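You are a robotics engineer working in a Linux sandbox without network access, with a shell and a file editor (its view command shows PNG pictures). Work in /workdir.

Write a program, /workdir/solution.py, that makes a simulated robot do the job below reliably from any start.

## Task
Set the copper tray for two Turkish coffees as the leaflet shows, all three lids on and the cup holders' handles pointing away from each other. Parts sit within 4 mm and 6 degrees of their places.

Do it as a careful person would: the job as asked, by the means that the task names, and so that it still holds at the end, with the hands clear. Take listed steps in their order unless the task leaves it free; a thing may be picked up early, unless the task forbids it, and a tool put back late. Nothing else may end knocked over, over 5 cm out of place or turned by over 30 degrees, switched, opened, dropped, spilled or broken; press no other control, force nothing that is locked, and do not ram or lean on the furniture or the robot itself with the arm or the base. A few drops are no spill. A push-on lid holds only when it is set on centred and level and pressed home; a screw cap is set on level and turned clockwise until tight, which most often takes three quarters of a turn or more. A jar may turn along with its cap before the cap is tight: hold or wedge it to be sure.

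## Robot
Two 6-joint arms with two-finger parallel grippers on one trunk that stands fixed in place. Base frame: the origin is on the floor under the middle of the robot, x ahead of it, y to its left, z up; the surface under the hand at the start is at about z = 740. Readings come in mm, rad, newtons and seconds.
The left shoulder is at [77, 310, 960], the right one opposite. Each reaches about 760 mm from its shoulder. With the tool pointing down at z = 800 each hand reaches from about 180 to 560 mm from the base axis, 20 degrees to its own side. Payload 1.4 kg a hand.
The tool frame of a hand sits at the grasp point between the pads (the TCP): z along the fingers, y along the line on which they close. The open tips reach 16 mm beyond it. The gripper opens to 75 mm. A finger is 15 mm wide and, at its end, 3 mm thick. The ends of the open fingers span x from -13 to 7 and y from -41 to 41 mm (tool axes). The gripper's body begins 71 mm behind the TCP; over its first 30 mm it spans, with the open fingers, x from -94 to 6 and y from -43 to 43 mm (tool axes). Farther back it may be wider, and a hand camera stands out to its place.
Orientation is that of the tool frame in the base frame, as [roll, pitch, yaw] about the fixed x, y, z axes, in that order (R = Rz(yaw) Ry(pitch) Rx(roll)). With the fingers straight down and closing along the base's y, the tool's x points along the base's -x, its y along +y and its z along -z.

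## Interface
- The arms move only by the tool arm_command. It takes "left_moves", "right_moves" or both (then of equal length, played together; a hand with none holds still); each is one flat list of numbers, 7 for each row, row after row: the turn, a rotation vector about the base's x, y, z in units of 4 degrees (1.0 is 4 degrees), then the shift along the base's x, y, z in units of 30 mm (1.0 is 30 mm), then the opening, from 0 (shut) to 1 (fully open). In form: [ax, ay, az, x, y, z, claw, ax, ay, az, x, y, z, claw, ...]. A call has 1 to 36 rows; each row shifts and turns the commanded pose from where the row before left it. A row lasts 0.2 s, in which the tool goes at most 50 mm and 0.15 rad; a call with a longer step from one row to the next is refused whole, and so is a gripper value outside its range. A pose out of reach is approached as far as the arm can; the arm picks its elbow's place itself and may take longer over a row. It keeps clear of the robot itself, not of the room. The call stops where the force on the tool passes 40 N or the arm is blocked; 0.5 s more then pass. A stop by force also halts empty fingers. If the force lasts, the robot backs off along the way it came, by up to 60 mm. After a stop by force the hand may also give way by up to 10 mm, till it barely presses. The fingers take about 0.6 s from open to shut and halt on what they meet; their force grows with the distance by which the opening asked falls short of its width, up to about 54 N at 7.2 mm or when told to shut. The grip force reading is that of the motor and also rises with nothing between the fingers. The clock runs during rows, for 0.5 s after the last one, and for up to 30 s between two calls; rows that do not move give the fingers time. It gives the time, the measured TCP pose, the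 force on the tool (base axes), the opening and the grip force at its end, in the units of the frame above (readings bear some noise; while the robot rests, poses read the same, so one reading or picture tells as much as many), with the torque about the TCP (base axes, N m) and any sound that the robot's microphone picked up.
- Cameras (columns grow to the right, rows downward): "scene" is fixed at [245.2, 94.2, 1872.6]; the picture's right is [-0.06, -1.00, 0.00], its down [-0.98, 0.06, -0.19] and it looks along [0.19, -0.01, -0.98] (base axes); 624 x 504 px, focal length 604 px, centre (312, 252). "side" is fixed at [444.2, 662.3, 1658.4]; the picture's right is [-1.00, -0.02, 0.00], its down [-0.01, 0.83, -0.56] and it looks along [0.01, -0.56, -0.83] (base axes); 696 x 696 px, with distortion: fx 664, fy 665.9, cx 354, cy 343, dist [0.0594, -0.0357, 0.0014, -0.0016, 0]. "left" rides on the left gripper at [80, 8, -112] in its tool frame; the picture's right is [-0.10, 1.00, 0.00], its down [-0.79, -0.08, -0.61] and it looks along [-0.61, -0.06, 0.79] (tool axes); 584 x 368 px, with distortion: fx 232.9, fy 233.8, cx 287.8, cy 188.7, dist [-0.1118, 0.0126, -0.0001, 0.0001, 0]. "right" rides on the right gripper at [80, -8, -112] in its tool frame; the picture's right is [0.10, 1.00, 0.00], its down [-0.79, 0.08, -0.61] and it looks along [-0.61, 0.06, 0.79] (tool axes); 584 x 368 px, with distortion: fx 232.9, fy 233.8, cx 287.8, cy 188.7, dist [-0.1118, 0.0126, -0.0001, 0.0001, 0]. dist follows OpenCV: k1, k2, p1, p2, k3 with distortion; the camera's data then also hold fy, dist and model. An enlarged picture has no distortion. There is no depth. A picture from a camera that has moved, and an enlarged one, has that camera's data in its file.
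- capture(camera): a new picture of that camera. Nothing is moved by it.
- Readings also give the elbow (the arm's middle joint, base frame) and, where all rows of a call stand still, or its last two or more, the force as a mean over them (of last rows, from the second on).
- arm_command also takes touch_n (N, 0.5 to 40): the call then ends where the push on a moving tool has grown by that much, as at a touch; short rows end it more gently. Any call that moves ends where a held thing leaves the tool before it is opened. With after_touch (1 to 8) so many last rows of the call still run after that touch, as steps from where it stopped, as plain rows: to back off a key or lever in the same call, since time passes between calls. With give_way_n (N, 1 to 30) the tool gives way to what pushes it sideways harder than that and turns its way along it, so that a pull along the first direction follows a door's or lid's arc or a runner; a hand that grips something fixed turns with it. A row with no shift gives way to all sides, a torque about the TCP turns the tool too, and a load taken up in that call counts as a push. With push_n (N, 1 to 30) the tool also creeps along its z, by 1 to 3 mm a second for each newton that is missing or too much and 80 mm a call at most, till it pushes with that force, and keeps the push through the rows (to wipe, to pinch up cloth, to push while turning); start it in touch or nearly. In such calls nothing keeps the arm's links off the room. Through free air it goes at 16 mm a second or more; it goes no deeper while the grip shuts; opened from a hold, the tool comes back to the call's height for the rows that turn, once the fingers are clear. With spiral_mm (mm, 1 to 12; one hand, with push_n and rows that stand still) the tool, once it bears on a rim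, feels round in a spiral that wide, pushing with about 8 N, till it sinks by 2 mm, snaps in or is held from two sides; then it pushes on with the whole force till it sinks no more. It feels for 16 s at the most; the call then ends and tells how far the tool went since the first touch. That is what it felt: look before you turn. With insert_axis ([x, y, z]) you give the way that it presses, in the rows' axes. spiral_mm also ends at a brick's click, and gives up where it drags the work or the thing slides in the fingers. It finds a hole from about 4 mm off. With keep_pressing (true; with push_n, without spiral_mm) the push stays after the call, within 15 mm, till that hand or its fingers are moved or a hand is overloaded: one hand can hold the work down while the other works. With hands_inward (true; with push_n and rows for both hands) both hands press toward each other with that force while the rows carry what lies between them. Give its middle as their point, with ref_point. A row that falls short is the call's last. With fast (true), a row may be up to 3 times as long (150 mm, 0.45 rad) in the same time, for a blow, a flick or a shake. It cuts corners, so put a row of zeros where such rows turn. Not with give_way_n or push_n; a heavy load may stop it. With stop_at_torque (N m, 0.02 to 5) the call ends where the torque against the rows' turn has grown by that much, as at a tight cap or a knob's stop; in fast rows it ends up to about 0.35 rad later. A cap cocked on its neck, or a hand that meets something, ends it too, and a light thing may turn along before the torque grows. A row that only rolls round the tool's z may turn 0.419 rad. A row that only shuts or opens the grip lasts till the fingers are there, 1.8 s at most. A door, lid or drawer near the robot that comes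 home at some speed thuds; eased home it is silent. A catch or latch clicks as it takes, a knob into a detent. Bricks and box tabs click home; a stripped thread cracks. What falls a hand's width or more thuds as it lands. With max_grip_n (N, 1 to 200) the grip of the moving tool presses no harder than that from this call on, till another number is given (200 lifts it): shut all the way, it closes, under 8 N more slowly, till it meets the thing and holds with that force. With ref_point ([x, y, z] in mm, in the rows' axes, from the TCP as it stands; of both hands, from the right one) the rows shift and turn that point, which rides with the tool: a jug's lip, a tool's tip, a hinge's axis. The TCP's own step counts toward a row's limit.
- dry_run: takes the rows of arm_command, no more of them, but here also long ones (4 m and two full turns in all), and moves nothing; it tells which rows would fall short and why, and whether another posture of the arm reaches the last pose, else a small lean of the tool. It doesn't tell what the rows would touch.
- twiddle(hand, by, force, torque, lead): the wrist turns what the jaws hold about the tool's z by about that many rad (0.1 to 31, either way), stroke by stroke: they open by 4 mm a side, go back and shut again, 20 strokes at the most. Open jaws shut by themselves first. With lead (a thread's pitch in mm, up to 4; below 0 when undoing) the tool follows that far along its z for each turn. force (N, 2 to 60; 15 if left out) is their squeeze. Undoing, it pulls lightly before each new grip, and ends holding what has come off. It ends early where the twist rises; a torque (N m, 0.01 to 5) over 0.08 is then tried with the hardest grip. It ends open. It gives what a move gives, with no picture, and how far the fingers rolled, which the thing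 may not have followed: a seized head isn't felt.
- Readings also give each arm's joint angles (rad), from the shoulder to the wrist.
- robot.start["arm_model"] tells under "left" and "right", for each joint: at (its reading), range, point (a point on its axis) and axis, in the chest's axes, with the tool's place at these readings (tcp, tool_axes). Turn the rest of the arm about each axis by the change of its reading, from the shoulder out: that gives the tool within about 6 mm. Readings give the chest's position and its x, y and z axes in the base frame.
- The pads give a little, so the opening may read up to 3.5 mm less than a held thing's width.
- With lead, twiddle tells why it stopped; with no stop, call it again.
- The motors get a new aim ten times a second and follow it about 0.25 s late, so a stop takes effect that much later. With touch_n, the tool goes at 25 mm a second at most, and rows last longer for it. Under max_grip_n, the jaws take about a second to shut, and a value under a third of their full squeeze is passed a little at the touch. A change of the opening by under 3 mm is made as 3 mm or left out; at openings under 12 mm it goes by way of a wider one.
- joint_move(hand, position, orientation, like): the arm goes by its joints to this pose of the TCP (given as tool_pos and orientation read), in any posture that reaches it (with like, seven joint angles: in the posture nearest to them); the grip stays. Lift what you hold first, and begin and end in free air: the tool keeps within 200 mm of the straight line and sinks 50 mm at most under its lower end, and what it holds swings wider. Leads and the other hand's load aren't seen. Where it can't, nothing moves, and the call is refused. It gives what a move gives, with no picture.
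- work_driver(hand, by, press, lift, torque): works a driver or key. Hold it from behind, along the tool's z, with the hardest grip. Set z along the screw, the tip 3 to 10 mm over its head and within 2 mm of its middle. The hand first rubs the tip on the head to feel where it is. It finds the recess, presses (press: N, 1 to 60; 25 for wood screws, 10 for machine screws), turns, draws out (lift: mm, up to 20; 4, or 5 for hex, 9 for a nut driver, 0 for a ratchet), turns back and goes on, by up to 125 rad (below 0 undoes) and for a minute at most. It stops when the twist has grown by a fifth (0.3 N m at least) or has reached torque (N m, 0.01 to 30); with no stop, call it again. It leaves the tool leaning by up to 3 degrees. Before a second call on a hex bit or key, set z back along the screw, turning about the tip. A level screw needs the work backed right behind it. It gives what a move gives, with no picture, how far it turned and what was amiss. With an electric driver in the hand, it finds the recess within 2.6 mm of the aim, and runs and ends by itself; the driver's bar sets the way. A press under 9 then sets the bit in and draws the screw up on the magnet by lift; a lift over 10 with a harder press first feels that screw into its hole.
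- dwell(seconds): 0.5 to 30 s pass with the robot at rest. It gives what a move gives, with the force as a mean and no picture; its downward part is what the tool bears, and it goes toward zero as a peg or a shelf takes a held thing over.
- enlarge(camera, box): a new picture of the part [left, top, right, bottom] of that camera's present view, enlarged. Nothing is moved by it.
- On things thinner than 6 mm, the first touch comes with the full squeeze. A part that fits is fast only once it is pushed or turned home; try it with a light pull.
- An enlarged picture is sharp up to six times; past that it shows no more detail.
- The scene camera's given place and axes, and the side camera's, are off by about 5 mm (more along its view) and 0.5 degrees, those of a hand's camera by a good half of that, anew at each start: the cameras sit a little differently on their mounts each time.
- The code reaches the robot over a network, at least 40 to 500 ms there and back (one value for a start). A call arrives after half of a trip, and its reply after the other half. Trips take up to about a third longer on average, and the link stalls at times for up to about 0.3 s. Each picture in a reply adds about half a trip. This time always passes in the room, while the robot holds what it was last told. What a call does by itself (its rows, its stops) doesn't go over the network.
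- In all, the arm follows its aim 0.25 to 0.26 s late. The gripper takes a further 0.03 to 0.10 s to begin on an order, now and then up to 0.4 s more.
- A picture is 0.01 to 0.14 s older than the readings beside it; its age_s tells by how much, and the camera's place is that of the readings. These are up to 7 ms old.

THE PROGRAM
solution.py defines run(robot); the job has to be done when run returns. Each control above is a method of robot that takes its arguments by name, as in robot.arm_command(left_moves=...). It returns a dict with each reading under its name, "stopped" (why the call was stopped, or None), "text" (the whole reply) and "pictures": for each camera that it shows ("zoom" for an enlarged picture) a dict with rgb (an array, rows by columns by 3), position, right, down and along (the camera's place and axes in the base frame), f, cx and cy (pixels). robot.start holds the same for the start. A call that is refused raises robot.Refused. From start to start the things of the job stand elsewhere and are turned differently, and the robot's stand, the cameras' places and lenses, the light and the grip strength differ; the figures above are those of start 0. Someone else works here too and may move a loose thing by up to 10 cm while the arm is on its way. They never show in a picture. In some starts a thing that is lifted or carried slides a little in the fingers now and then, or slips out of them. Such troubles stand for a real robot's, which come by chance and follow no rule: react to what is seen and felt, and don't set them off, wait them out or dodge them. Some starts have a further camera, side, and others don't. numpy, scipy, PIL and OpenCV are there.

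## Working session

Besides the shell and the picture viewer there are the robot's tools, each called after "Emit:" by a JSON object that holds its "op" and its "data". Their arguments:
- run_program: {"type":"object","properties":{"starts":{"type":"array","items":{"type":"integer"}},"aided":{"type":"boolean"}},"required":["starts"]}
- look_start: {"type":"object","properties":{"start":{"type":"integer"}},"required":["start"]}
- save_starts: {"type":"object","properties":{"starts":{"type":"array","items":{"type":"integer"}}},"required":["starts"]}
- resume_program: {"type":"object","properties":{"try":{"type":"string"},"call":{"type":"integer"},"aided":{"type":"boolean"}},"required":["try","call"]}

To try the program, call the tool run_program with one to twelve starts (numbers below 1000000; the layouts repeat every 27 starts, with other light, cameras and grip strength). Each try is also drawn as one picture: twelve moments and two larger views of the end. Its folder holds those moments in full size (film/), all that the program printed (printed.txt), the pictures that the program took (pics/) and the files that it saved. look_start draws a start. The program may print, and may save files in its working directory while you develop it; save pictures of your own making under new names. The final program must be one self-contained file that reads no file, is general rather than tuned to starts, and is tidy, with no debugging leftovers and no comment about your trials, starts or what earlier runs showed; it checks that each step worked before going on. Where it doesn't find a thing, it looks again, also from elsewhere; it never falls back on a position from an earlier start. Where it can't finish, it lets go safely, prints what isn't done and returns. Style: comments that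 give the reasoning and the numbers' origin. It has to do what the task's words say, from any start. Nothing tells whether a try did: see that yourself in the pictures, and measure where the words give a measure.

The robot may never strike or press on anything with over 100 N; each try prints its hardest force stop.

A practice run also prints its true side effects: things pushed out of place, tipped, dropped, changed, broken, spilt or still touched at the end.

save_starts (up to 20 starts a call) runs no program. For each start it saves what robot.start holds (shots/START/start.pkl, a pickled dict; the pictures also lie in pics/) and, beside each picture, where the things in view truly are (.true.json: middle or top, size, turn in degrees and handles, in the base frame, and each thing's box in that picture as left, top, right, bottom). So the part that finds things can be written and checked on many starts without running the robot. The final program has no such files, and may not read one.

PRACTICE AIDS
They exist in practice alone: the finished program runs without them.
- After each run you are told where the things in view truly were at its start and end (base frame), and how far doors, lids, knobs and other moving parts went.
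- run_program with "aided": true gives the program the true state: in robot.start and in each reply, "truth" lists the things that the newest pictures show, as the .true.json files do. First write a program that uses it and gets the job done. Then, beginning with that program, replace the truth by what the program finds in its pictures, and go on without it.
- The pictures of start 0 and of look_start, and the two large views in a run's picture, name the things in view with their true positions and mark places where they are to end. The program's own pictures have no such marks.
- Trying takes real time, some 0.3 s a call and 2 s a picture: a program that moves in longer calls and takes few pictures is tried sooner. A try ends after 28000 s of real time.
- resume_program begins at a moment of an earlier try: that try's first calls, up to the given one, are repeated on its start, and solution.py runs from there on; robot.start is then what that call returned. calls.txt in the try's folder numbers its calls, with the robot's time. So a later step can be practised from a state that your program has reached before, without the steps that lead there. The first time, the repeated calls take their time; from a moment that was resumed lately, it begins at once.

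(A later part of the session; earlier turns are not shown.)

```bash
cd /workdir; cat parts/p2_vision.py; cat parts/p3_kin.py
```

```text
# ------------------------------------------------------------------ pictures and fitting

def channels(rgb):
    """Brightness, two hues and goldness.  They are logarithms, so that shade and a
    colour cast shift them evenly and leave the steps at edges as they are."""
    r, g, b = cv2.split(np.log(rgb.astype(np.float32) + 12))
    gold = g - b - 0.5 * np.abs(r - g - 0.2)      # gold has r - g near 0.2, copper near 0.55
    return cv2.merge([(r + g + b) / 3, 1.5 * (r - g), 1.5 * (g - b), gold])


class View:
    """A picture with its camera; the pose's axes are right, down and along."""

    def __init__(self, picture, pose=None):
        axes = np.array([picture['right'], picture['down'], picture['along']]).T
        self.pose = pose or Pose(picture['position'], Rotation.from_matrix(axes).as_matrix())
        self.f = np.array([picture['f'], picture.get('fy', picture['f'])])
        self.centre = np.array([picture['cx'], picture['cy']])
        self.dist = picture.get('dist')
        self.rgb = picture['rgb']
        self.size = np.array(self.rgb.shape[1::-1])
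        self.pyramid = [self.rgb]

    @cached_property
    def data(self):
        return cv2.GaussianBlur(channels(self.rgb), (0, 0), 0.7)

    def project(self, points):
        """Pixel coordinates (from the picture's corner) and depths of points."""
        q = self.pose.into(np.atleast_2d(points))
        depth = np.maximum(q[:, 2], 1e-3)
        xy = np.clip(q[:, :2] / depth[:, None], -3, 3)
        if self.dist is not None:
            k1, k2, p1, p2, k3 = self.dist
            x, y = xy.T
            r2 = x * x + y * y
            k = 1 + r2 * (k1 + r2 * (k2 + r2 * k3))
            xy = np.c_[x * k + 2 * p1 * x * y + p2 * (r2 + 2 * x * x),
                       y * k + p1 * (r2 + 2 * y * y) + 2 * p2 * x * y]
        return xy * self.f + self.centre, depth

    def shows(self, points, border=0.0):
        uv, depth = self.project(points)
        return (depth > 20) & np.all((uv > border) & (uv < self.size - border), axis=1)

    def sample(self, image, uv):
        uv = (uv - 0.5).astype(np.float32)
        return cv2.remap(image, uv[..., 0], uv[..., 1], cv2.INTER_LINEAR, borderMode=cv2.BORDER_REPLICATE)

    def across(self, rows):
        """For edge samples: pixels, the picture's normals there, and pixels per mm."""
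        uv = self.project(rows[:, :3])[0]
        side = unit(np.cross(rows[:, 3:6], rows[:, :3] - self.pose.p))
        side *= np.where(np.sum(side * rows[:, 6:9], axis=1) < 0, -1, 1)[:, None]
        run = unit(self.project(rows[:, :3] + 0.1 * rows[:, 3:6])[0] - uv)
        normal = np.c_[run[:, 1], -run[:, 0]]
        scale = np.sum((self.project(rows[:, :3] + 0.1 * side)[0] - uv) * normal, axis=1) / 0.1
        return uv, normal * np.sign(scale)[:, None], np.maximum(np.abs(scale), 1e-3), side

    def measure(self, rows, reach):
        """Looks across each edge sample, reach mm to either side.  Gives the direction of
        the look, the offsets (mm) and strengths (0 to 1) of the best three edges found,
        and the size of a pixel."""
        uv, normal, scale, side = self.across(rows)
        kind, width = rows[:, 9], rows[:, 10] * scale
        half = int(2 * (reach * np.median(scale) + width.max()) + 8)
        t = np.arange(-half, half + 1) * 0.5
        uv = uv + normal * (width * (kind == PLAIN))[:, None]
        line = uv[:, None] + normal[:, None] * t[:, None]
        run = 1.5 * np.c_[-normal[:, 1], normal[:, 0]][:, None]
        data = sum(self.sample(self.data, line + k * run) for k in (-1, 0, 1)) / 3
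        slope = np.zeros_like(data)
        slope[:, 2:-2] = data[:, 4:] - data[:, :-4]
        plain = np.linalg.norm(slope[..., :3], axis=2)
        gold = np.ascontiguousarray(slope[..., 3])
        # A wire is a rise of goldness and a fall, its own width apart.
        column, row = np.meshgrid(np.arange(len(t)) + 0.5, np.arange(len(rows)) + 0.5)
        apart = 2 * np.hypot(width, 1.0)[:, None] - 0.3
        rise = np.maximum(self.sample(gold, np.dstack([column - apart, row])), 0)
        fall = np.maximum(-self.sample(gold, np.dstack([column + apart, row])), 0)
        response = np.where(kind[:, None] == WIRE, np.sqrt(rise * fall),
                            np.where(kind[:, None] == PLAIN, plain, np.maximum(-gold, 0)))
        left, mid, right = response[:, :-2], response[:, 1:-1], response[:, 2:]
        offset = (t[1:-1] + 0.25 * (right - left) / np.maximum(2 * mid - left - right, 1e-6)) / scale[:, None]
        peak = (mid > left) & (mid >= right) & (np.abs(offset) < reach)
        strength = np.where(peak, mid * mid / (mid * mid + 0.08 ** 2), 0)    # grain stays under 0.04
        best = np.argsort(-strength * (1 - 0.4 * np.minimum(np.abs(offset) / reach, 1)), axis=1)[:, :3]
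        return (side, np.take_along_axis(np.where(peak, offset, 0), best, 1),
                np.take_along_axis(strength, best, 1), 1 / scale)

    def ray_to(self, uv, height):
        """Where the ray through a pixel (of a picture without distortion) is at that height."""
        ray = self.pose.R @ [*((uv - self.centre) / self.f), 1.0]
        return self.pose.p + ray * (height - self.pose.p[2]) / min(ray[2], -0.05)

    def facing(self, point, half, scale, along=None):
        """What a camera in the same place would show that looks straight at the point (or along
        the given way), half mm to each side of it at scale pixels per mm."""
        along = unit(point - self.pose.p) if along is None else along
        right = unit(np.cross(self.pose.R[:, 1], along))
        down = np.cross(along, right)
        n = int(half * scale)
        x, y = np.meshgrid(*[(np.arange(2 * n) + 0.5 - n) / scale] * 2)
        points = point + x.reshape(-1, 1) * right + y.reshape(-1, 1) * down
        off_x, off_y, distance = np.array([right, down, along]) @ (point - self.pose.p)
        halvings = int(np.clip(math.log2(self.f[0] / distance / scale) + 0.3, 0, 3))
        while len(self.pyramid) <= halvings:
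            self.pyramid.append(cv2.resize(self.pyramid[-1], None, fx=0.5, fy=0.5, interpolation=cv2.INTER_AREA))
        uv = self.project(points)[0].reshape(2 * n, 2 * n, 2) / 2 ** halvings
        return View(dict(position=self.pose.p, right=right, down=down, along=along, f=distance * scale,
                         cx=n - off_x * scale, cy=n - off_y * scale, rgb=self.sample(self.pyramid[halvings], uv)))


def enlarged(robot, camera, view, point, half):
    """A new picture that shows half mm above and below the point, enlarged six times at most."""
    (uv,), (depth,) = view.project(point)
    size = view.size * np.clip(2 * half * view.f[0] / depth / view.size[1], 1 / 6, 0.9)
    corner = np.clip(uv - size / 2, 0, view.size - size)
    box = [int(round(edge)) for edge in (*corner, *(corner + size))]
    return View(robot.enlarge(camera=camera, box=box)['pictures']['zoom'], view.pose)


def stitched(tiles):
    """One picture from enlarged parts of a camera's view."""
    f = tiles[0]['f']
    boxes = [np.array([-t['cx'], -t['cy'], t['rgb'].shape[1] - t['cx'], t['rgb'].shape[0] - t['cy']]) * f / t['f']
             for t in tiles]
    corner = np.min(boxes, axis=0)[:2]
    width, height = np.round(np.max(boxes, axis=0)[2:] - corner).astype(int)
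    rgb = np.zeros((height, width, 3), np.uint8)
    for tile, box in zip(tiles, boxes):
        k = f / tile['f']
        rgb = cv2.warpAffine(tile['rgb'], np.c_[k * np.eye(2), box[:2] - corner + (k - 1) / 2], (width, height),
                             rgb, cv2.INTER_NEAREST, cv2.BORDER_TRANSPARENT)
    return dict(tiles[0], rgb=rgb, cx=-corner[0], cy=-corner[1])


def spread_of(level, up, tilt, yaw):
    """A covariance from mm level and up and from degrees of tilt and of yaw."""
    return np.diag(np.r_[level, level, up, np.radians([tilt, tilt, yaw])] ** 2)


class Freedom:
    """Things or views that may move as one in a fit, and how far that is likely: the
    covariance of their shift and of their turn about the pivot."""

    def __init__(self, members, pivot, covariance):
        self.members, self.pivot = members, np.array(pivot, float)
        self.covariance = self.left_over = covariance        # before the fit and after it
        self.moved = np.zeros(6)

    def apply(self, twist):
        R = turn(twist[3:])
        for member in self.members:
            member.pose = member.pose.turned(R, self.pivot).shifted(twist[:3])
        self.pivot = self.pivot + twist[:3]
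        self.moved += twist


def loose(thing, level=10.0, up=10.0, tilt=15.0, yaw=15.0):
    return Freedom([thing], thing.middle, spread_of(level, up, tilt, yaw))


def fit(views, things, freedoms, reaches, screens=(), step=3.0, with_handle=True):
    """Moves the freedoms till the things' edges lie on those of the pictures.  Each round
    looks less far.  Sets each thing's score: the share of its edges that were found."""
    screens = list(screens)
    # Glints and shadows make a part look a percent larger or smaller; that must not pass for distance.
    sized = [thing for thing in things if isinstance(thing.shape, Shape)]
    prior = block_diag(*[np.linalg.inv(f.covariance) for f in freedoms], np.eye(len(sized)) / 0.012 ** 2)
    for reach in reaches:
        parts = []
        for index, thing in enumerate(things):
            rows = thing.edges(views[0].pose.p, step, screens, with_handle)
            for view in views:                      # the sharpest view comes first
                shown = view.shows(rows[:, :3], 5) if len(rows) else np.zeros(0, bool)
                seen, rows = rows[shown], rows[~shown]
                if len(seen) == 0:
                    continue
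                side, offset, strength, pixel = view.measure(seen, reach)
                growth = np.sum(side * (seen[:, :3] - thing.middle), axis=1, keepdims=True)
                jacobian = np.hstack([((thing in f.members) - (view in f.members))
                                      * np.c_[side, np.cross(seen[:, :3] - f.pivot, side)] for f in freedoms]
                                     + [growth * (thing is other) for other in sized])
                parts.append((jacobian, offset, strength, pixel, seen[:, 9], np.full(len(seen), index)))
        for thing in things:
            thing.score = thing.gold = thing.seen = 0
        if not parts:
            return
        jacobian, offset, strength, pixel, kind, owner = map(np.concatenate, zip(*parts))
        # An edge is good to half a pixel; the shapes to 0.15 mm at wires, 0.4 mm elsewhere.
        noise = np.hypot(0.5 * pixel, np.where(kind == PLAIN, 0.4, 0.15))
        moved = np.concatenate([f.moved for f in freedoms] + [np.zeros(len(sized))])
        twist = np.zeros(len(prior))
        for share in (0.6, 0.45, 0.3, 0.2, 0.12):
            sigma = np.hypot(share * reach, noise)[:, None]
            miss = offset - (jacobian @ twist)[:, None]
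            weight = strength * np.exp(-0.5 * (miss / sigma) ** 2)
            weight /= weight.sum(axis=1, keepdims=True) + 0.15
            # Neighbouring samples share their errors: about six of them count as one.
            weight /= 6 * (noise[:, None] ** 2 + 0.25 * (sigma ** 2 - noise[:, None] ** 2))
            normal = jacobian.T @ (jacobian * weight.sum(axis=1)[:, None]) + prior
            twist = np.linalg.solve(normal, jacobian.T @ (weight * offset).sum(axis=1) - prior @ moved)
        for k, freedom in enumerate(freedoms):
            freedom.apply(twist[6 * k:6 * k + 6])
    miss = offset - (jacobian @ twist)[:, None]
    found = (strength * np.exp(-0.125 * (miss / noise[:, None]) ** 2)).max(axis=1)
    for index, thing in enumerate(things):
        own, gold = owner == index, (owner == index) & (kind != PLAIN)
        thing.seen = int(own.sum())
        thing.score = float(found[own].sum() / (own.sum() + 3))
        thing.gold = float(found[gold].sum() / (gold.sum() + 1))
    left_over = np.linalg.inv(normal)
    for k, freedom in enumerate(freedoms):
        freedom.left_over = left_over[6 * k:6 * k + 6, 6 * k:6 * k + 6]


class Finder:
    """Finds where in a view a set of edges fits, by adding up shifted maps of edges in
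    each direction.  It is meant for views with about one pixel per mm."""

    def __init__(self, view):
        self.view, self.maps = view, {}

    def map(self, kind, sector):
        if (kind, sector) not in self.maps:
            data = self.view.data
            n = np.array([math.cos(sector * math.pi / 8), math.sin(sector * math.pi / 8)])

            def at(image, shift):
                return cv2.warpAffine(image, np.c_[np.eye(2), -shift], image.shape[1::-1],
                                      borderMode=cv2.BORDER_REPLICATE)
            gold, run = np.ascontiguousarray(data[..., 3]), np.array([-n[1], n[0]])
            if kind == WIRE:
                value = gold - np.maximum(at(gold, 2.5 * n), at(gold, -2.5 * n))
                value -= 0.7 * np.maximum(gold - np.maximum(at(gold, 2.5 * run), at(gold, -2.5 * run)), 0)
            elif kind == GOLD_EDGE:
                value = 0.7 * (at(gold, -1.2 * n) - at(gold, 1.2 * n) - np.abs(at(gold, run) - at(gold, -run)))
            else:
                value = (np.linalg.norm((at(data, n) - at(data, -n))[..., :3], axis=2)
                         - np.linalg.norm((at(data, run) - at(data, -run))[..., :3], axis=2))
            value = np.maximum(value, 0) ** 2
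            value = cv2.dilate(value / (value + 0.08 ** 2), np.ones((3, 3), np.uint8))
            value = cv2.GaussianBlur(value, (0, 0), 0.9)
            # Where edges are everywhere, as in print, one more of them tells little.
            self.maps[kind, sector] = value - 0.7 * cv2.blur(value, (21, 21))
        return self.maps[kind, sector]

    def scores(self, rows, border, roll=0.0):
        """How well the edges fit when the picture's middle is moved to each pixel that is at
        least border away from its sides; they may be rolled about that middle."""
        uv, normal, scale, _ = self.view.across(rows)
        kinds = rows[:, 9].astype(int)
        uv = uv + normal * (rows[:, 10] * scale * (kinds == PLAIN))[:, None] - self.view.size / 2
        corners = np.round(uv @ about_z(roll)[:2, :2].T).astype(int) + border
        angles = np.arctan2(normal[:, 1], normal[:, 0]) + roll
        sectors = np.round(angles * 8 / math.pi).astype(int) % np.where(kinds == GOLD_EDGE, 16, 8)
        inside = np.all((corners >= 0) & (corners <= 2 * border), axis=1)
        w, h = self.view.size - 2 * border
        total = np.zeros((h, w), np.float32)
        for (x, y), kind, sector in zip(corners[inside].tolist(), kinds[inside].tolist(), sectors[inside].tolist()):
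            total += self.map(kind, sector)[y:y + h, x:x + w]
        return total / (inside.sum() + 4)

    def best(self, rows, border, count=1, roll=0.0):
        """The best places for the edges: their scores, and their shifts in pixels."""
        scores, found = self.scores(rows, border, roll), []
        for _ in range(count):
            _, value, _, (x, y) = cv2.minMaxLoc(scores)
            found.append((value, np.array([x, y]) + border - self.view.size / 2))
            cv2.circle(scores, (x, y), 12, -1.0, -1)
        return found


# ------------------------------------------------------------------ the arms' geometry
# Link lengths and ranges are those of robot.start["arm_model"].  The third of the seven
# joint readings is always zero and is left out.  side is +1 for the left arm, -1 for the right.

LOW = np.array([-2.583, -1.536, 0.035, -1.536, 0.035, -2.059])
HIGH = np.array([3.019, 2.059, 3.054, 1.536, 3.107, 2.059])
DOWN = np.diag([-1.0, 1.0, -1.0])                 # the tool's axes with the fingers straight down
FLANGE = np.array([-44.0, 0.0, -166.3])           # from the last wrist joint to the TCP
UPPER_ARM, FOREARM, WRIST = 264.0, np.array([245.0, 0.0, 60.0]), 74.0


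def lean(azimuth, tilt):
    """Tool axes with the fingers tilted from straight down toward the azimuth."""
    return about_z(azimuth) @ turn([0, -tilt, 0]) @ DOWN


def shoulder(side):
    return np.array([60.0, 300.0 * side, 960.0])


def chain(q, side):
    """The tool's pose, and a point on each joint's axis with the axis's direction."""
    R = about_z(-side * q[0])
    points = [shoulder(side), shoulder(side) + 20 * R[:, 0]]
    axes = [-side * UP] + [R[:, 1]] * 3
    for angle, link in ((q[1], UPPER_ARM * UP), (q[2] - math.pi / 2, FOREARM), (q[3] - math.pi / 2, -WRIST * UP)):
        R = R @ turn([0, angle, 0])
        points.append(points[-1] + R @ link)
    axes.append(side * R[:, 0])
    R = R @ turn([side * (q[4] - math.pi / 2), 0, 0]) @ about_z(side * q[5])
    return (Pose(points[-1] + R @ FLANGE, R @ DOWN),
            np.array(points + points[-1:]), np.array(axes + [side * R[:, 2]]))


def joints_for(p, R, side, offsets=np.zeros(6)):
    """Joint readings for tool poses (any leading dimensions), and their slack: how far the
    nearest joint is from its stop, in rad; below zero where the pose is out of reach."""
    F = R @ DOWN
    d = p - F @ FLANGE - shoulder(side)
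    bearing = np.arctan2(d[..., 1], d[..., 0])
    c, s = np.cos(bearing)[..., None], np.sin(bearing)[..., None]
    ahead, across = c * F[..., 0, :] + s * F[..., 1, :], c * F[..., 1, :] - s * F[..., 0, :]
    pitch = np.arctan2(ahead[..., 2], F[..., 2, 2])
    x = np.hypot(d[..., 0], d[..., 1]) - 20 + WRIST * np.sin(pitch)
    z = d[..., 2] + WRIST * np.cos(pitch)
    fore = np.linalg.norm(FOREARM)
    cosine = (x * x + z * z - UPPER_ARM ** 2 - fore ** 2) / (2 * UPPER_ARM * fore)
    bend = np.arccos(np.clip(cosine, -1, 1))
    q1 = np.arctan2(x, z) - np.arctan2(fore * np.sin(bend), UPPER_ARM + fore * np.cos(bend))
    q2 = bend + math.atan2(FOREARM[2], FOREARM[0])
    q = np.stack([-side * bearing, q1, q2, pitch + math.pi - q1 - q2,
                  math.pi / 2 - side * np.arcsin(np.clip(across[..., 2], -1, 1)),
                  side * np.arctan2(across[..., 0], across[..., 1])], axis=-1) - offsets
    # The stretched elbow counts as a stop, too: 0.3 rad before it the wrist has 6 mm to go.
    stretch = np.where(cosine > 1, 1 - cosine, bend) - max(offsets[2], 0) - 0.3
    return q, np.minimum(np.minimum(q - LOW, HIGH - q).min(axis=-1), stretch)
```

```bash
cd /workdir; cat parts/p1_shapes.py; cat dev/hooks.py
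```

```text
# ------------------------------------------------------------------ the parts' shapes
# All sizes were measured in enlarged pictures.  A part's frame has its origin in the
# middle of its foot and z along its axis; a holder's handle lies along +x.

PLAIN, WIRE, GOLD_EDGE = 0, 1, 2     # an edge of any colour, a gold tube, a knob's outline


def circle(radius, z, step, middle=(0.0, 0.0)):
    """Points, tangents and outward normals round a level circle."""
    n = max(10, int(2 * math.pi * radius / step))
    a = (np.arange(n) + 0.5) * 2 * math.pi / n
    out = np.c_[np.cos(a), np.sin(a), np.zeros(n)]
    return out * radius + [*middle, z], np.c_[-out[:, 1], out[:, 0], np.zeros(n)], out


def along_line(corners, step):
    """Evenly spaced points and tangents along a polygon line."""
    corners = np.asarray(corners, float)
    s = np.r_[0, np.cumsum(np.linalg.norm(np.diff(corners, axis=0), axis=1))]
    n = max(1, int(round(s[-1] / step)))
    at = (np.arange(n) + 0.5) * s[-1] / n
    k = np.searchsorted(s, at) - 1
    tangents = unit(corners[k + 1] - corners[k])
    return corners[k] + tangents * (at - s[k])[:, None], tangents


def edge_rows(points, tangents, normals, kind, width):
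    """Edge samples as rows: point, tangent, outward normal, kind, half width."""
    n = len(points)
    return np.c_[points, tangents, normals, np.full(n, kind), np.full(n, width)]


class Shape:
    """A body of revolution.

    outline: (r, z) from the middle of the foot outward and up;  hollow: (r, z) of the
    inside, from the rim down;  wires: (r, z, tube radius) of gold rings;  creases:
    (r, z) of other circles that show;  knob: height from which the outline is gold.
    """

    def __init__(self, name, outline, hollow=(), wires=(), creases=(), knob=None,
                 handle=None, clear=False):
        self.name, self.wires, self.creases = name, wires, creases
        self.knob, self.handle, self.clear = knob, handle, clear
        self.outline = np.array(outline, float)
        self.radius = max([self.outline[:, 0].max()] + [r + t for r, _, t in wires])
        self.height = max([self.outline[:, 1].max()] + [z + t for _, z, t in wires])
        self.foot = self.outline[1, 0]
        self.middle = np.array([0.0, 0.0, self.height / 2])
        self.bound = math.hypot(self.radius, self.height / 2)
        # Signed distance to the material over (r, z), in cells of a quarter mm.
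        cut = np.array(list(outline) + list(hollow), float)
        solid = np.zeros((4 * 200, 4 * 120), np.uint8)
        cv2.fillPoly(solid, [np.round((cut + [0, 60]) * 4).astype(np.int32)], 1)
        for r, z, t in wires:
            cv2.circle(solid, (round(r * 4), round((z + 60) * 4)), round(t * 4), 1, -1)
        self.field = (cv2.distanceTransform(1 - solid, cv2.DIST_L2, 5)
                      - cv2.distanceTransform(solid, cv2.DIST_L2, 5)) / 4
        # It can rest on each long side of its convex hull: the tilts of its axis then.
        hull = cv2.convexHull(np.float32(np.vstack([self.outline, self.outline * [-1, 1]])))[:, 0]
        sides = np.roll(hull, -1, axis=0) - hull
        self.rests = [math.atan2(abs(dz), dr) for (dr, dz), corner in zip(sides, hull)
                      if dz >= 0 and 0 < np.dot(self.middle[1:] - corner, [dr, dz]) < dr * dr + dz * dz]

    def drop(self, R):
        """How far the lowest point lies under the origin when the part has the axes R."""
        return float(np.max(self.outline @ [math.hypot(R[0, 2], R[1, 2]), -R[2, 2]]))

    def resting(self, xy, height, azimuth=0.0, tilt=0.0):
        """The pose with the middle over xy, the lowest point at that height, and the axis
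        tilted toward the azimuth."""
        R = about_z(azimuth) @ turn([0, tilt, 0])
        return Pose([*(np.asarray(xy)[:2] - (R @ self.middle)[:2]), height + self.drop(R)], R)

    def hull_points(self):
        """Points all round the outside, for the test of what a held part would touch."""
        return np.vstack([circle(r, z, 12.0)[0] for r, z in along_line(self.outline, 10.0)[0]]
                         + [circle(*self.outline[self.outline[:, 0].argmax()], 8.0)[0], circle(self.foot, 0, 8.0)[0]]
                         + ([self.handle] if self.handle else []))

    def distance(self, points, with_handle=True):
        """Distance of points (own frame) from the body, negative inside it."""
        r = np.hypot(points[..., 0], points[..., 1])
        rows = np.clip((points[..., 2] + 60) * 4 + 0.5, 0, 799).astype(np.intp)
        d = self.field[rows, np.minimum(r * 4 + 0.5, 479).astype(np.intp)]
        return np.minimum(d, handle_distance(points)) if self.handle and with_handle else d

    def hides(self, points, eye):
        """Which of the points (own frame) the body hides from the eye."""
        hidden = np.zeros(len(points), bool)
        rays = unit(eye - points)
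        nearest = np.sum((self.middle - points) * rays, axis=1)
        miss = np.linalg.norm(points + rays * nearest[:, None] - self.middle, axis=1)
        near = (miss < self.bound) & (nearest > -self.bound)
        if near.any() and not self.clear:
            s = nearest[near, None] + np.arange(-self.bound, self.bound, 1.0)
            d = self.distance(points[near, None] + rays[near, None] * s[..., None], with_handle=False)
            hidden[near] = ((d < -0.6) & (s > 1.0)).any(axis=1)
        return hidden

    def edges(self, eye, step, with_handle=True):
        """The edges as seen from the eye (own frame), hidden ones included."""
        rows = [edge_rows(*circle(r, z, step), WIRE, t) for r, z, t in self.wires]
        rows += [edge_rows(*circle(r, z, step), PLAIN, 0) for r, z in self.creases]
        if self.handle is not None and with_handle:
            points, tangents = along_line(self.handle, step / 2)
            rows.append(edge_rows(points, tangents, 0 * points, WIRE, HANDLE_TUBE))
        line = self.outline
        runs = unit(np.diff(line, axis=0))
        normals = np.c_[runs[:, 1], -runs[:, 0]]
        far, azimuth = max(math.hypot(eye[0], eye[1]), 1e-6), math.atan2(eye[1], eye[0])
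        for k, (nr, nz) in enumerate(normals):
            gold = self.knob is not None and line[k, 1] >= self.knob
            kind, spacing = (GOLD_EDGE, step / 2.5) if gold else (PLAIN, step)
            # A cone shows its outline along the two lines where the rays graze it.
            if abs(nr) > 1e-3 and np.linalg.norm(line[k + 1] - line[k]) > 0.4 * spacing:
                r, z = along_line(line[k:k + 2], spacing)[0].T
                cosine = (r - nz * (eye[2] - z) / nr) / far
                seen = np.abs(cosine) < 1
                off = np.arccos(cosine[seen])
                a = azimuth + np.r_[off, -off]
                out = np.c_[np.cos(a), np.sin(a), 0 * a]
                r, z = np.tile(r[seen], 2)[:, None], np.tile(z[seen], 2)[:, None]
                rows.append(edge_rows(out * r + UP * z, out * runs[k, 0] + UP * runs[k, 1],
                                      out * nr + UP * nz, kind, 0))
            # A convex corner shows where only one of its two faces looks at the eye.
            if k and runs[k - 1, 0] * runs[k, 1] - runs[k - 1, 1] * runs[k, 0] > 0:
                points, tangents, out = circle(*line[k], spacing)
                below, above = out * normals[k - 1, 0] + UP * normals[k - 1, 1], out * nr + UP * nz
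                a = np.sum(below * (eye - points), axis=1)[:, None]
                b = np.sum(above * (eye - points), axis=1)[:, None]
                seen = (a * b < 0)[:, 0]
                rows.append(edge_rows(points[seen], tangents[seen],
                                      unit(below * np.abs(b) + above * np.abs(a))[seen], kind, 0))
        return np.vstack(rows)


HANDLE_TUBE = 2.0
HANDLE = [(x, 0, z) for x, z in [(27.8, 38.0), (37.4, 39.1), (40.3, 38.1), (42.7, 35.2),
                                 (43.1, 29.4), (40.9, 25.5), (37.9, 24.4), (26.8, 23.7)]]


def handle_distance(points):
    """Distance from a holder's handle, which counts as a disc 19 mm across."""
    disc = np.maximum(np.hypot(points[..., 0] - 35.5, points[..., 2] - 31.5) - 7.5, 0)
    return np.hypot(disc, points[..., 1]) - HANDLE_TUBE


def with_knob(dome, top):
    """A lid's outline: both domes carry the same knob, 19 mm high on its neck."""
    return dome + [(2.6, top - 19.2), (2.5, top - 15.9), (5.55, top - 12.9), (5.8, top - 6.6), (0, top)]


SAUCER = Shape('saucer', [(0, 0), (25, 0), (24.6, 4.3), (44.3, 13.2)],
               hollow=[(44.4, 14.5), (19, 7.7), (18, 3.8), (0, 3.8)],
               wires=[(44.8, 14.7, 1.0)], creases=[(18.9, 7.7)])
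HOLDER = Shape('holder', [(0, 0), (16.6, 0), (16.7, 3.5), (7.5, 9), (15.5, 11.5), (23.8, 22.5), (26, 41)],
               hollow=[(22.9, 41.5), (20.5, 23), (14, 13.8), (0, 13.8)],
               wires=[(26.05, 42.1, 1.0), (24.1, 23.2, 0.7)], creases=[(16.75, 3.65), (14.0, 13.8)], handle=HANDLE)
CUP = Shape('cup', [(0, 0), (12.6, 0), (18, 5.6), (20.5, 11.5), (22.2, 19.5), (24.1, 33.9), (25.2, 44)],
            hollow=[(21.4, 44.3), (19.5, 21), (15.5, 6), (15.2, 3), (0, 3)],
            wires=[(24.3, 44.8, 1.0)], creases=[(15.2, 3.0)])
GLASS = Shape('glass', [(0, 0), (18.7, 0), (22.7, 71)], hollow=[(20.5, 71), (17, 7), (0, 7)],
              wires=[(21.7, 71.7, 1.0), (22.15, 60.15, 0.5)], clear=True)
BOWL = Shape('bowl', [(0, 0), (21.7, 0), (22.1, 2.7), (7, 8.5), (6.9, 16.5), (27.6, 26.7), (29.6, 43)],
             hollow=[(26, 43), (25, 28), (0, 28)], wires=[(29.4, 43.3, 1.0)])
CUP_LID = Shape('cup lid', with_knob([(0, 0), (20.7, 0), (21, 5.2), (25, 5.2), (25.7, 6.4), (24.1, 13.8),
                                      (22.1, 16.3), (11.5, 21.9)], 45.4), knob=26)
BOWL_LID = Shape('bowl lid', with_knob([(0, 0), (25.7, 0), (25.7, 4.8), (29, 4.8), (30.2, 6.5), (28.6, 17.7),
                                        (26.5, 21.4), (17, 27.3)], 56.5), knob=37)


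class TrayShape:
    """The tray: x along its length, +y toward the glasses, origin on the table."""

    name, clear = 'tray', True
    half, corner, height, floor = np.array([149.8, 102.4]), 34.5, 13.7, 3.8
    middle = np.array([0.0, 0.0, 5.0])
    bound = 175.0
    # Middle and radius of the raised gold rings that take the feet.
    rings = {'bowl': (0.0, 35.9, 25.2),
             'glass-': (-82.0, 57.9, 22.15), 'glass+': (82.0, 57.9, 22.15),
             'saucer-': (-88.0, -38.1, 28.15), 'saucer+': (88.0, -38.1, 28.15)}
    ring_z, ring_tube = 4.7, 1.5

    def edges(self, eye, step, with_handle=True):
        rows = [edge_rows(*circle(r, self.ring_z, step, (x, y)), WIRE, self.ring_tube)
                for x, y, r in self.rings.values()]
        # The rolled rim is a tube of 2 mm radius; only its outer side is a sure edge.
        line = []
        for k, signs in enumerate([(1, 1), (-1, 1), (-1, -1), (1, -1), (1, 1)]):
            for a in (k + np.linspace(0, 1, 7)[:1 if k == 4 else 7]) * math.pi / 2:
                xy = signs * (self.half - self.corner) + (self.corner - 2) * np.array([math.cos(a), math.sin(a)])
                line.append([*xy, self.height - 2])
        points, tangents = along_line(line, 3 * step)
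        outward = np.cross(tangents, UP)
        free = np.sum(outward * unit(eye - points), axis=1) < 0.15       # no wall shows below it
        return np.vstack(rows + [edge_rows(points, tangents, outward, PLAIN, 2.0)[free]])

    def hides(self, points, eye):
        return np.zeros(len(points), bool)

    def distance(self, points):
        """Distance from the floor, or from the rim, which is 8 mm wide with its slope."""
        d = np.abs(points[..., :2]) - (self.half - self.corner)
        outside = np.linalg.norm(np.maximum(d, 0), axis=-1) + np.minimum(d.max(axis=-1), 0) - self.corner
        floor = np.where(outside < 0, points[..., 2] - self.floor, np.inf)
        return np.minimum(floor, np.hypot(np.maximum(np.abs(outside + 4) - 4, 0),
                                          np.maximum(points[..., 2] - self.height, 0)))


TRAY = TrayShape()


class HandShape:
    """The gripper in its tool frame, as its own and the other hand's camera show it.  A finger
    is a wedge: straight at x = 7, with a flat pad 12.5 mm wide at the tip."""

    name, tip, middle = 'hand', 14.2, np.zeros(3)
    heights = [-71, -55, -50, -40, -27, -13.5, tip]
    far_side = [-94, -94, -85, -60, -38, -27.2, -6]
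    thickness = [26, 25, 23, 18.5, 13, 7.1, 2.3]

    def __init__(self, gap):
        self.gap = gap

    def edges(self, eye, step, with_handle=True):
        """The outline of the open fingers: the pad's tip and far side, and the finger's back."""
        rows = []
        for line, normal in (([(-37.4, 0, -27), (-6, 0, self.tip), (6.5, 0, self.tip)], (0, -1, 0)),
                             ([(6.9, 2.3, 13.5), (6.9, 7.1, -13.5), (6.9, 19, -42)], (0, 1, 0)),
                             ([(6.5, 0, self.tip), (6.5, 2, self.tip)], (0, 0, 1))):
            for mirror in ([1, 1, 1], [1, -1, 1]):
                points, tangents = along_line((np.array(line) + [0, self.gap / 2, 0]) * mirror,
                                              step / 4 if normal[2] else step)
                rows.append(edge_rows(points, tangents, 0 * points + np.multiply(normal, mirror), PLAIN, 0))
        return np.vstack(rows)

    def hides(self, points, eye):
        rays = points - eye
        first = (8 - eye[0]) / np.minimum(rays[:, 0], -1e-6)
        last = np.minimum.reduce([np.ones(len(rays)), (self.tip + 1 - eye[2]) / np.maximum(rays[:, 2], 1e-6),
                                  (-95 - eye[0]) / np.minimum(rays[:, 0], -1e-6)])
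        s = first[:, None] + (last - first)[:, None] * np.linspace(0, 1, 30)
        x, y, z = np.moveaxis(eye + rays[:, None] * s[..., None], 2, 0)
        y = np.abs(y) - self.gap / 2
        finger = ((y > -0.8) & (y < np.interp(z, self.heights, self.thickness) + 1.5)
                  & (x > np.interp(z, self.heights, self.far_side) - 1.5))
        return (first < last) & (finger | ((z < -58) & (y < 30))).any(axis=1)

    def balls(self, camera):
        """Rows of x, y, z, radius that cover the hand.  Away from the tips the radii hold a
        margin, since an error of the hand's tilt counts more there."""
        rows = []
        for z in (self.tip + 1, 8, 0, -9, -19, -30, -42, -55, -70):
            far, thick = np.interp(z, self.heights, self.far_side), np.interp(z, self.heights, self.thickness)
            margin = max(0.0, -z / 14)
            for x in np.linspace(far, 7, 2 + int((7 - far) / (9 + 2 * margin))):
                rows += [(x, sign * (self.gap / 2 + y), z, margin) for sign in (1, -1) for y in (0, thick)]
        rows += [(x, y, -86, 21) for x in (-79, -56, -32, -9) for y in (-29, 0, 29)]
        rows += [(-44, 0, z, 48) for z in (-125, -166)]
        rows += [(*(camera * [k, 1, 1] + [4, 0, -4]), 14 if k < 1 else 25) for k in (0.25, 0.5, 0.75, 1)]
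        return np.array(rows, float)


class Thing:
    """A shape at a pose."""

    def __init__(self, shape, pose):
        self.shape, self.pose = shape, pose
        self.score = self.gold = self.seen = 0       # how well it showed in the last fit
        self.flat = False                            # known to stand level on a known height
        self.doubted = False                         # a hand's camera has missed it at this pose

    @property
    def middle(self):
        return self.pose.out(self.shape.middle)

    @property
    def tilt(self):
        return degrees_between(self.pose.axis, UP)

    @property
    def lying(self):
        return self.tilt > 45

    def hides(self, points, eye):
        return self.shape.hides(self.pose.into(points), self.pose.into(eye))

    def edges(self, eye, step, screens=(), with_handle=True, handle_only=False):
        """The edges that the eye sees, in the base frame; screens may hide some."""
        rows = self.shape.edges(self.pose.into(eye), step, with_handle)
        if handle_only:
            rows = rows[rows[:, 10] == HANDLE_TUBE]
        rows[:, 0:3] = self.pose.out(rows[:, 0:3])
        rows[:, 3:6] = rows[:, 3:6] @ self.pose.R.T
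        rows[:, 6:9] = rows[:, 6:9] @ self.pose.R.T
        rows = rows[np.abs(np.sum(rows[:, 3:6] * unit(eye - rows[:, :3]), axis=1)) < 0.97]
        for screen in [s for s in screens if s is not self] + [self] * isinstance(self.shape, Shape):
            lifted = rows[:, :3] + 0.3 * rows[:, 6:9] + unit(eye - rows[:, :3]) * rows[:, 10:11] / 2
            rows = rows[~screen.hides(lifted, eye)]
        return rows


# ---- dev hooks
import time, pickle, traceback, os
np.set_printoptions(precision=1,suppress=True,linewidth=170)
def _draw(view,things,screens=(),step=3.0):
    im=view.rgb.copy()
    for t in things:
        rows=t.edges(view.pose.p,step,screens)
        if not len(rows): continue
        uv,n,sc,_=view.across(rows); uv=uv+n*(rows[:,10]*sc*(rows[:,9]==PLAIN))[:,None]
        for (u,v),kind,ok in zip(uv,rows[:,9],view.shows(rows[:,:3])):
            if ok: cv2.circle(im,(int((u-.5)*16),int((v-.5)*16)),14,[(0,255,0),(0,0,255),(255,0,255)][int(kind)],-1,cv2.LINE_AA,4)
    return im
_N=[0]; _last={}; _calls=[0]
_fit=fit
def fit(views,things,freedoms,*a,**k):
    _fit(views,things,freedoms,*a,**k); _last.update(views=views,things=things,freedoms=freedoms,screens=a[1] if len(a)>1 else ())
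    if len(views)==2:
        _N[0]+=1; os.makedirs('dbg',exist_ok=True)
        im=np.hstack([cv2.resize(_draw(v,things,a[1]),(584,368)) for v in views]); cv2.imwrite(f'dbg/{_N[0]:03d}.jpg',im[...,::-1],[1,88])
        e=freedoms[0]
        print(f'   L{_N[0]} c{_calls[0]} eye',e.moved[:3],np.degrees(e.moved[3:]),'|',' '.join(f'{f.members[0].shape.name}{f.moved[:3]}{np.degrees(f.moved[3:])}' for f in freedoms[1:] if len(f.members)==1 and f.members[0] in _last.get('focus',())),'|',' '.join(f'{t.shape.name}:{t.score:.2f}/{t.seen}' for t in things if t.seen))
def _wrap(cls,name,before=None,after=None):
    f=getattr(cls,name)
    def g(self,*a,**k):
        if before: before(self,*a,**k)
        r=f(self,*a,**k)
        if after: after(self,r,*a,**k)
        return r
    setattr(cls,name,g)
_wrap(Job,'look',lambda s,arm,point,targets,*a,**k:_last.update(focus=list(targets)+[arm.held]))
_wrap(Job,'survey',None,lambda s,r:print(f'SURVEY c{_calls[0]} t{time.time()-_T0:.0f} tray',s.table.tray.pose.p,f'{math.degrees(s.table.tray.pose.yaw):.0f}','; '.join(f'{p.shape.name}{p.middle.round().astype(int).tolist()} {p.score:.2f}/{p.gold:.2f}'+(f' T{p.tilt:.0f}' if p.tilt>1 else '') for p in s.table.parts),'MISSING',[m.name for m in s.table.missing()]))
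_wrap(Job,'choose',None,lambda s,r,seats:print(f'CHOOSE c{_calls[0]} t{time.time()-_T0:.0f}',r[0].part.shape.name,r[0].part.middle,r[0].arm.name,f'cost {r[0].cost:.1f} lean {degrees_between((r[0].part.pose*r[0].stance.open*r[0].grip).axis,-UP):.0f}',r[1] and r[1].ring,r[0].relay and (r[0].relay.p,r[0].relay.axis)))
_wrap(Arm,'fingers',None,lambda s,r,o,**k:print('   fingers',o,'gap',s.gap))
_wrap(Arm,'calibrate',lambda s:_last.update(m=s.mount),lambda s,r:print('   mount',r,s.mount.p-_last['m'].p))
_wrap(Arm,'line',None,lambda s,r,goal,*a,**k:print('   line miss',s.tool.p-goal.p,'sag',s.sag*1e3) if VERBOSE else None)
def _placed(s,r,arm,seat,relay=None):
    p=_last['load']; g=relay or seat.pose
    print(f'PUT c{_calls[0]}',p.shape.name,'relay' if relay else 'ok' if seat.part else 'REJECT',p.pose.p-g.p,f'tilt {p.tilt:.1f} score {p.score:.2f} yaw {math.degrees(wrap(p.pose.yaw-g.yaw)) if p.shape is HOLDER else 0:.1f}')
_wrap(Job,'put',lambda s,arm,*a:_last.update(load=arm.held),_placed)
_wrap(Job,'sits',None,lambda s,r,seat,view,cov:print('   sits' if r else 'UNSEAT',seat.shape.name,seat.ring,f'{seat.part.score:.2f}/{seat.part.seen} aside %.1f twist %.1f'%seat.errors(seat.part),f'tilt {seat.part.tilt:.1f}'))
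_seek=seek
def seek(view,part,*a):
    p,s0=part.pose,part.score; r=_seek(view,part,*a)
    if r: print('SEEK',part.shape.name,bool(a[1]),f'{s0:.2f}->{part.score:.2f}',part.pose.p-p.p,np.degrees(turn_of(part.pose.R@p.R.T)))
    return r
_wrap(Arm,'trim',None,lambda s,r,p,shift,angle:print('   trim',shift,np.degrees(angle)))
VERBOSE=False; LIMIT_S=4500; TRIES=8
_TN={SAUCER:'metal saucer',HOLDER:'cup holder',CUP:'porcelain cup',CUP_LID:'small cup lid',GLASS:'small water glass',BOWL:'footed sweet bowl',BOWL_LID:'large sweet lid',TRAY:'copper coffee tray'}
def _true(thing):
    c=[t for t in _last.get('truth',[]) if t['name']==_TN[thing.shape]]
    if not c: return None,None
    t=min(c,key=lambda t:np.linalg.norm(t['centre']-thing.middle)); p=np.array(t['centre'],float)
    if thing.shape is HOLDER: p-=9.5*about_z(math.radians(t['yaw']))[:,0]
    return p,t
def _cmp(s,r,arm,point,targets,*a,**k):
    tp,tt=_true(s.table.tray)
    if tp is None or not s.table.on_tray(point): return
    out=[]
    for th in {*targets,arm.held}-{None,s.table.tray}:
        p,t=_true(th)
        if p is None: continue
        e=s.table.tray.pose.into(th.middle); tr=Pose([*tp[:2],740],about_z(math.radians(tt['yaw']))).into(p)
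        ring=min(TRAY.rings.values(),key=lambda r:np.hypot(*(e[:2]-r[:2])))
        out.append(f"{th.shape.name} est{e-[*ring[:2],0]} T{th.tilt:.1f} true{tr-[*ring[:2],0]} T{t['tilt']}")
    print('      =',' ; '.join(out),'tray',tp[:2],tt['yaw'],'view',s.table.tray.pose.R.T@unit(point-(arm.tool*arm.mount).p))
_wrap(Job,'look',None,_cmp)
def _chk(s,r,arm,seat,relay=None):
    if seat and seat.part and seat.shape is SAUCER and 'truth' in _last:
        s.park(arm); wide=View(s.robot.start['pictures']['scene']); v=enlarged(s.robot,'scene',wide,s.table.tray.middle,170); tray=Thing(TRAY,s.table.tray.pose); p=Thing(SAUCER,seat.part.pose)
        fit([v],[tray],[loose(tray,3,.01,.01,1)],[6,4,2.5,1.5],s.riders); fit([v],[p],[loose(p,3,.01,.01,1)],[5,3,1.5],[])
        print('SCENE saucer',tray.pose.into(p.pose.p)[:2]-TRAY.rings[seat.ring][:2],tray.score,p.score)


class _Robot:
    def __init__(s,r): s._r=r; s.start=r.start; s.Refused=r.Refused
    def __getattr__(s,n):
        f=getattr(s._r,n)
        def g(**k):
            _calls[0]+=1
            if time.time()-_T0>LIMIT_S: print('! dev time limit'); raise SystemError
            r=f(**k)
            if r.get('truth') and n in('capture',): _last['truth']=r['truth']
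            return r
        return g
_run=run
def run(robot):
    global _T0; _T0=time.time()
    try: _run(_Robot(robot))
    except Trouble: traceback.print_exc(file=__import__('sys').stdout)
    print('real time',time.time()-_T0)
DUMP=True
def _dump(s,r,arm,views,point,targets,astray):
    if not DUMP or not r: return
    os.makedirs('dump',exist_ok=True)
    pickle.dump(dict(views=[dict(png=cv2.imencode('.png',v.rgb)[1],f=v.f,c=v.centre,dist=v.dist,p=v.pose.p,R=v.pose.R) for v in views],
        things=[dict(name=t.shape.name,p=t.pose.p,R=t.pose.R,flat=t.flat,score=t.score,held=t is arm.held,fitted=t in _last['things'],rider=t in s.riders,target=t in targets) for t in s.table.things],
        tool=(arm.tool.p,arm.tool.R),gap=arm.gap,side=arm.side,truth=_last.get('truth'),point=point),open(f'dump/{_N[0]:03d}.pkl','wb'))
_wrap(Job,'match',None,_dump)
def _inf(s,r,arm,place):
    if not np.isfinite(r[0]) and not _last.get('inf'):
        import copy; a=copy.copy(arm); a.robot=None; _last['inf']=1; print('! infinite stance',r[0],place.p)
        P=lambda q:(q.p,q.R)
        pickle.dump(dict(things=[(t.shape.name,P(t.pose),t is arm.held) for t in s.table.things],grip=P(arm.grip),place=P(place),state=arm.state,mount=P(arm.mount),side=arm.side,heights=s.table.ground.heights),open('inf.pkl','wb'))
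_wrap(Job,'stance_for',None,_inf)
SURVEY_ONLY=False
def _save_table(s,r):
    P=lambda q:(q.p,q.R)
    if not os.path.exists('table.pkl'): pickle.dump(dict(things=[(t.shape.name,P(t.pose),t.flat) for t in s.table.things],ground=dict(s.table.ground.__dict__,aside=None),start={k:v for k,v in s.robot.start.items() if k!='truth'}),open('table.pkl','wb'))
    if SURVEY_ONLY: raise SystemError
_wrap(Job,'survey',None,_save_table)

_F=[]
def _f0(s,path,learn=True): _last['f']=(s.q.copy(),s.heading.copy(),s.sag.copy())
def _f1(s,r,path,learn=True):
    _F.append(dict(kind='follow',side=s.side,learn=learn,q0=_last['f'][0],h0=_last['f'][1],sag=_last['f'][2],h=s.heading.copy(),path=np.array(path[-4:]),n=len(path),q=s.q.copy(),aim=joints_for(s.aim.p,s.aim.R,s.side)[0],held=s.held and s.held.shape.name,c=_calls[0])); pickle.dump(_F,open('follow.pkl','wb'))
_wrap(Arm,'follow',_f0,_f1)
def _t1(s,r,*a):
    _F.append(dict(kind='trim',side=s.side,q0=_last['f'][0],h0=_last['f'][1],sag=_last['f'][2],h=s.heading.copy(),q=s.q.copy(),aim=joints_for(s.aim.p,s.aim.R,s.side)[0],held=s.held and s.held.shape.name,c=_calls[0]))
_wrap(Arm,'trim',lambda s,*a:_f0(s,0),_t1)
```

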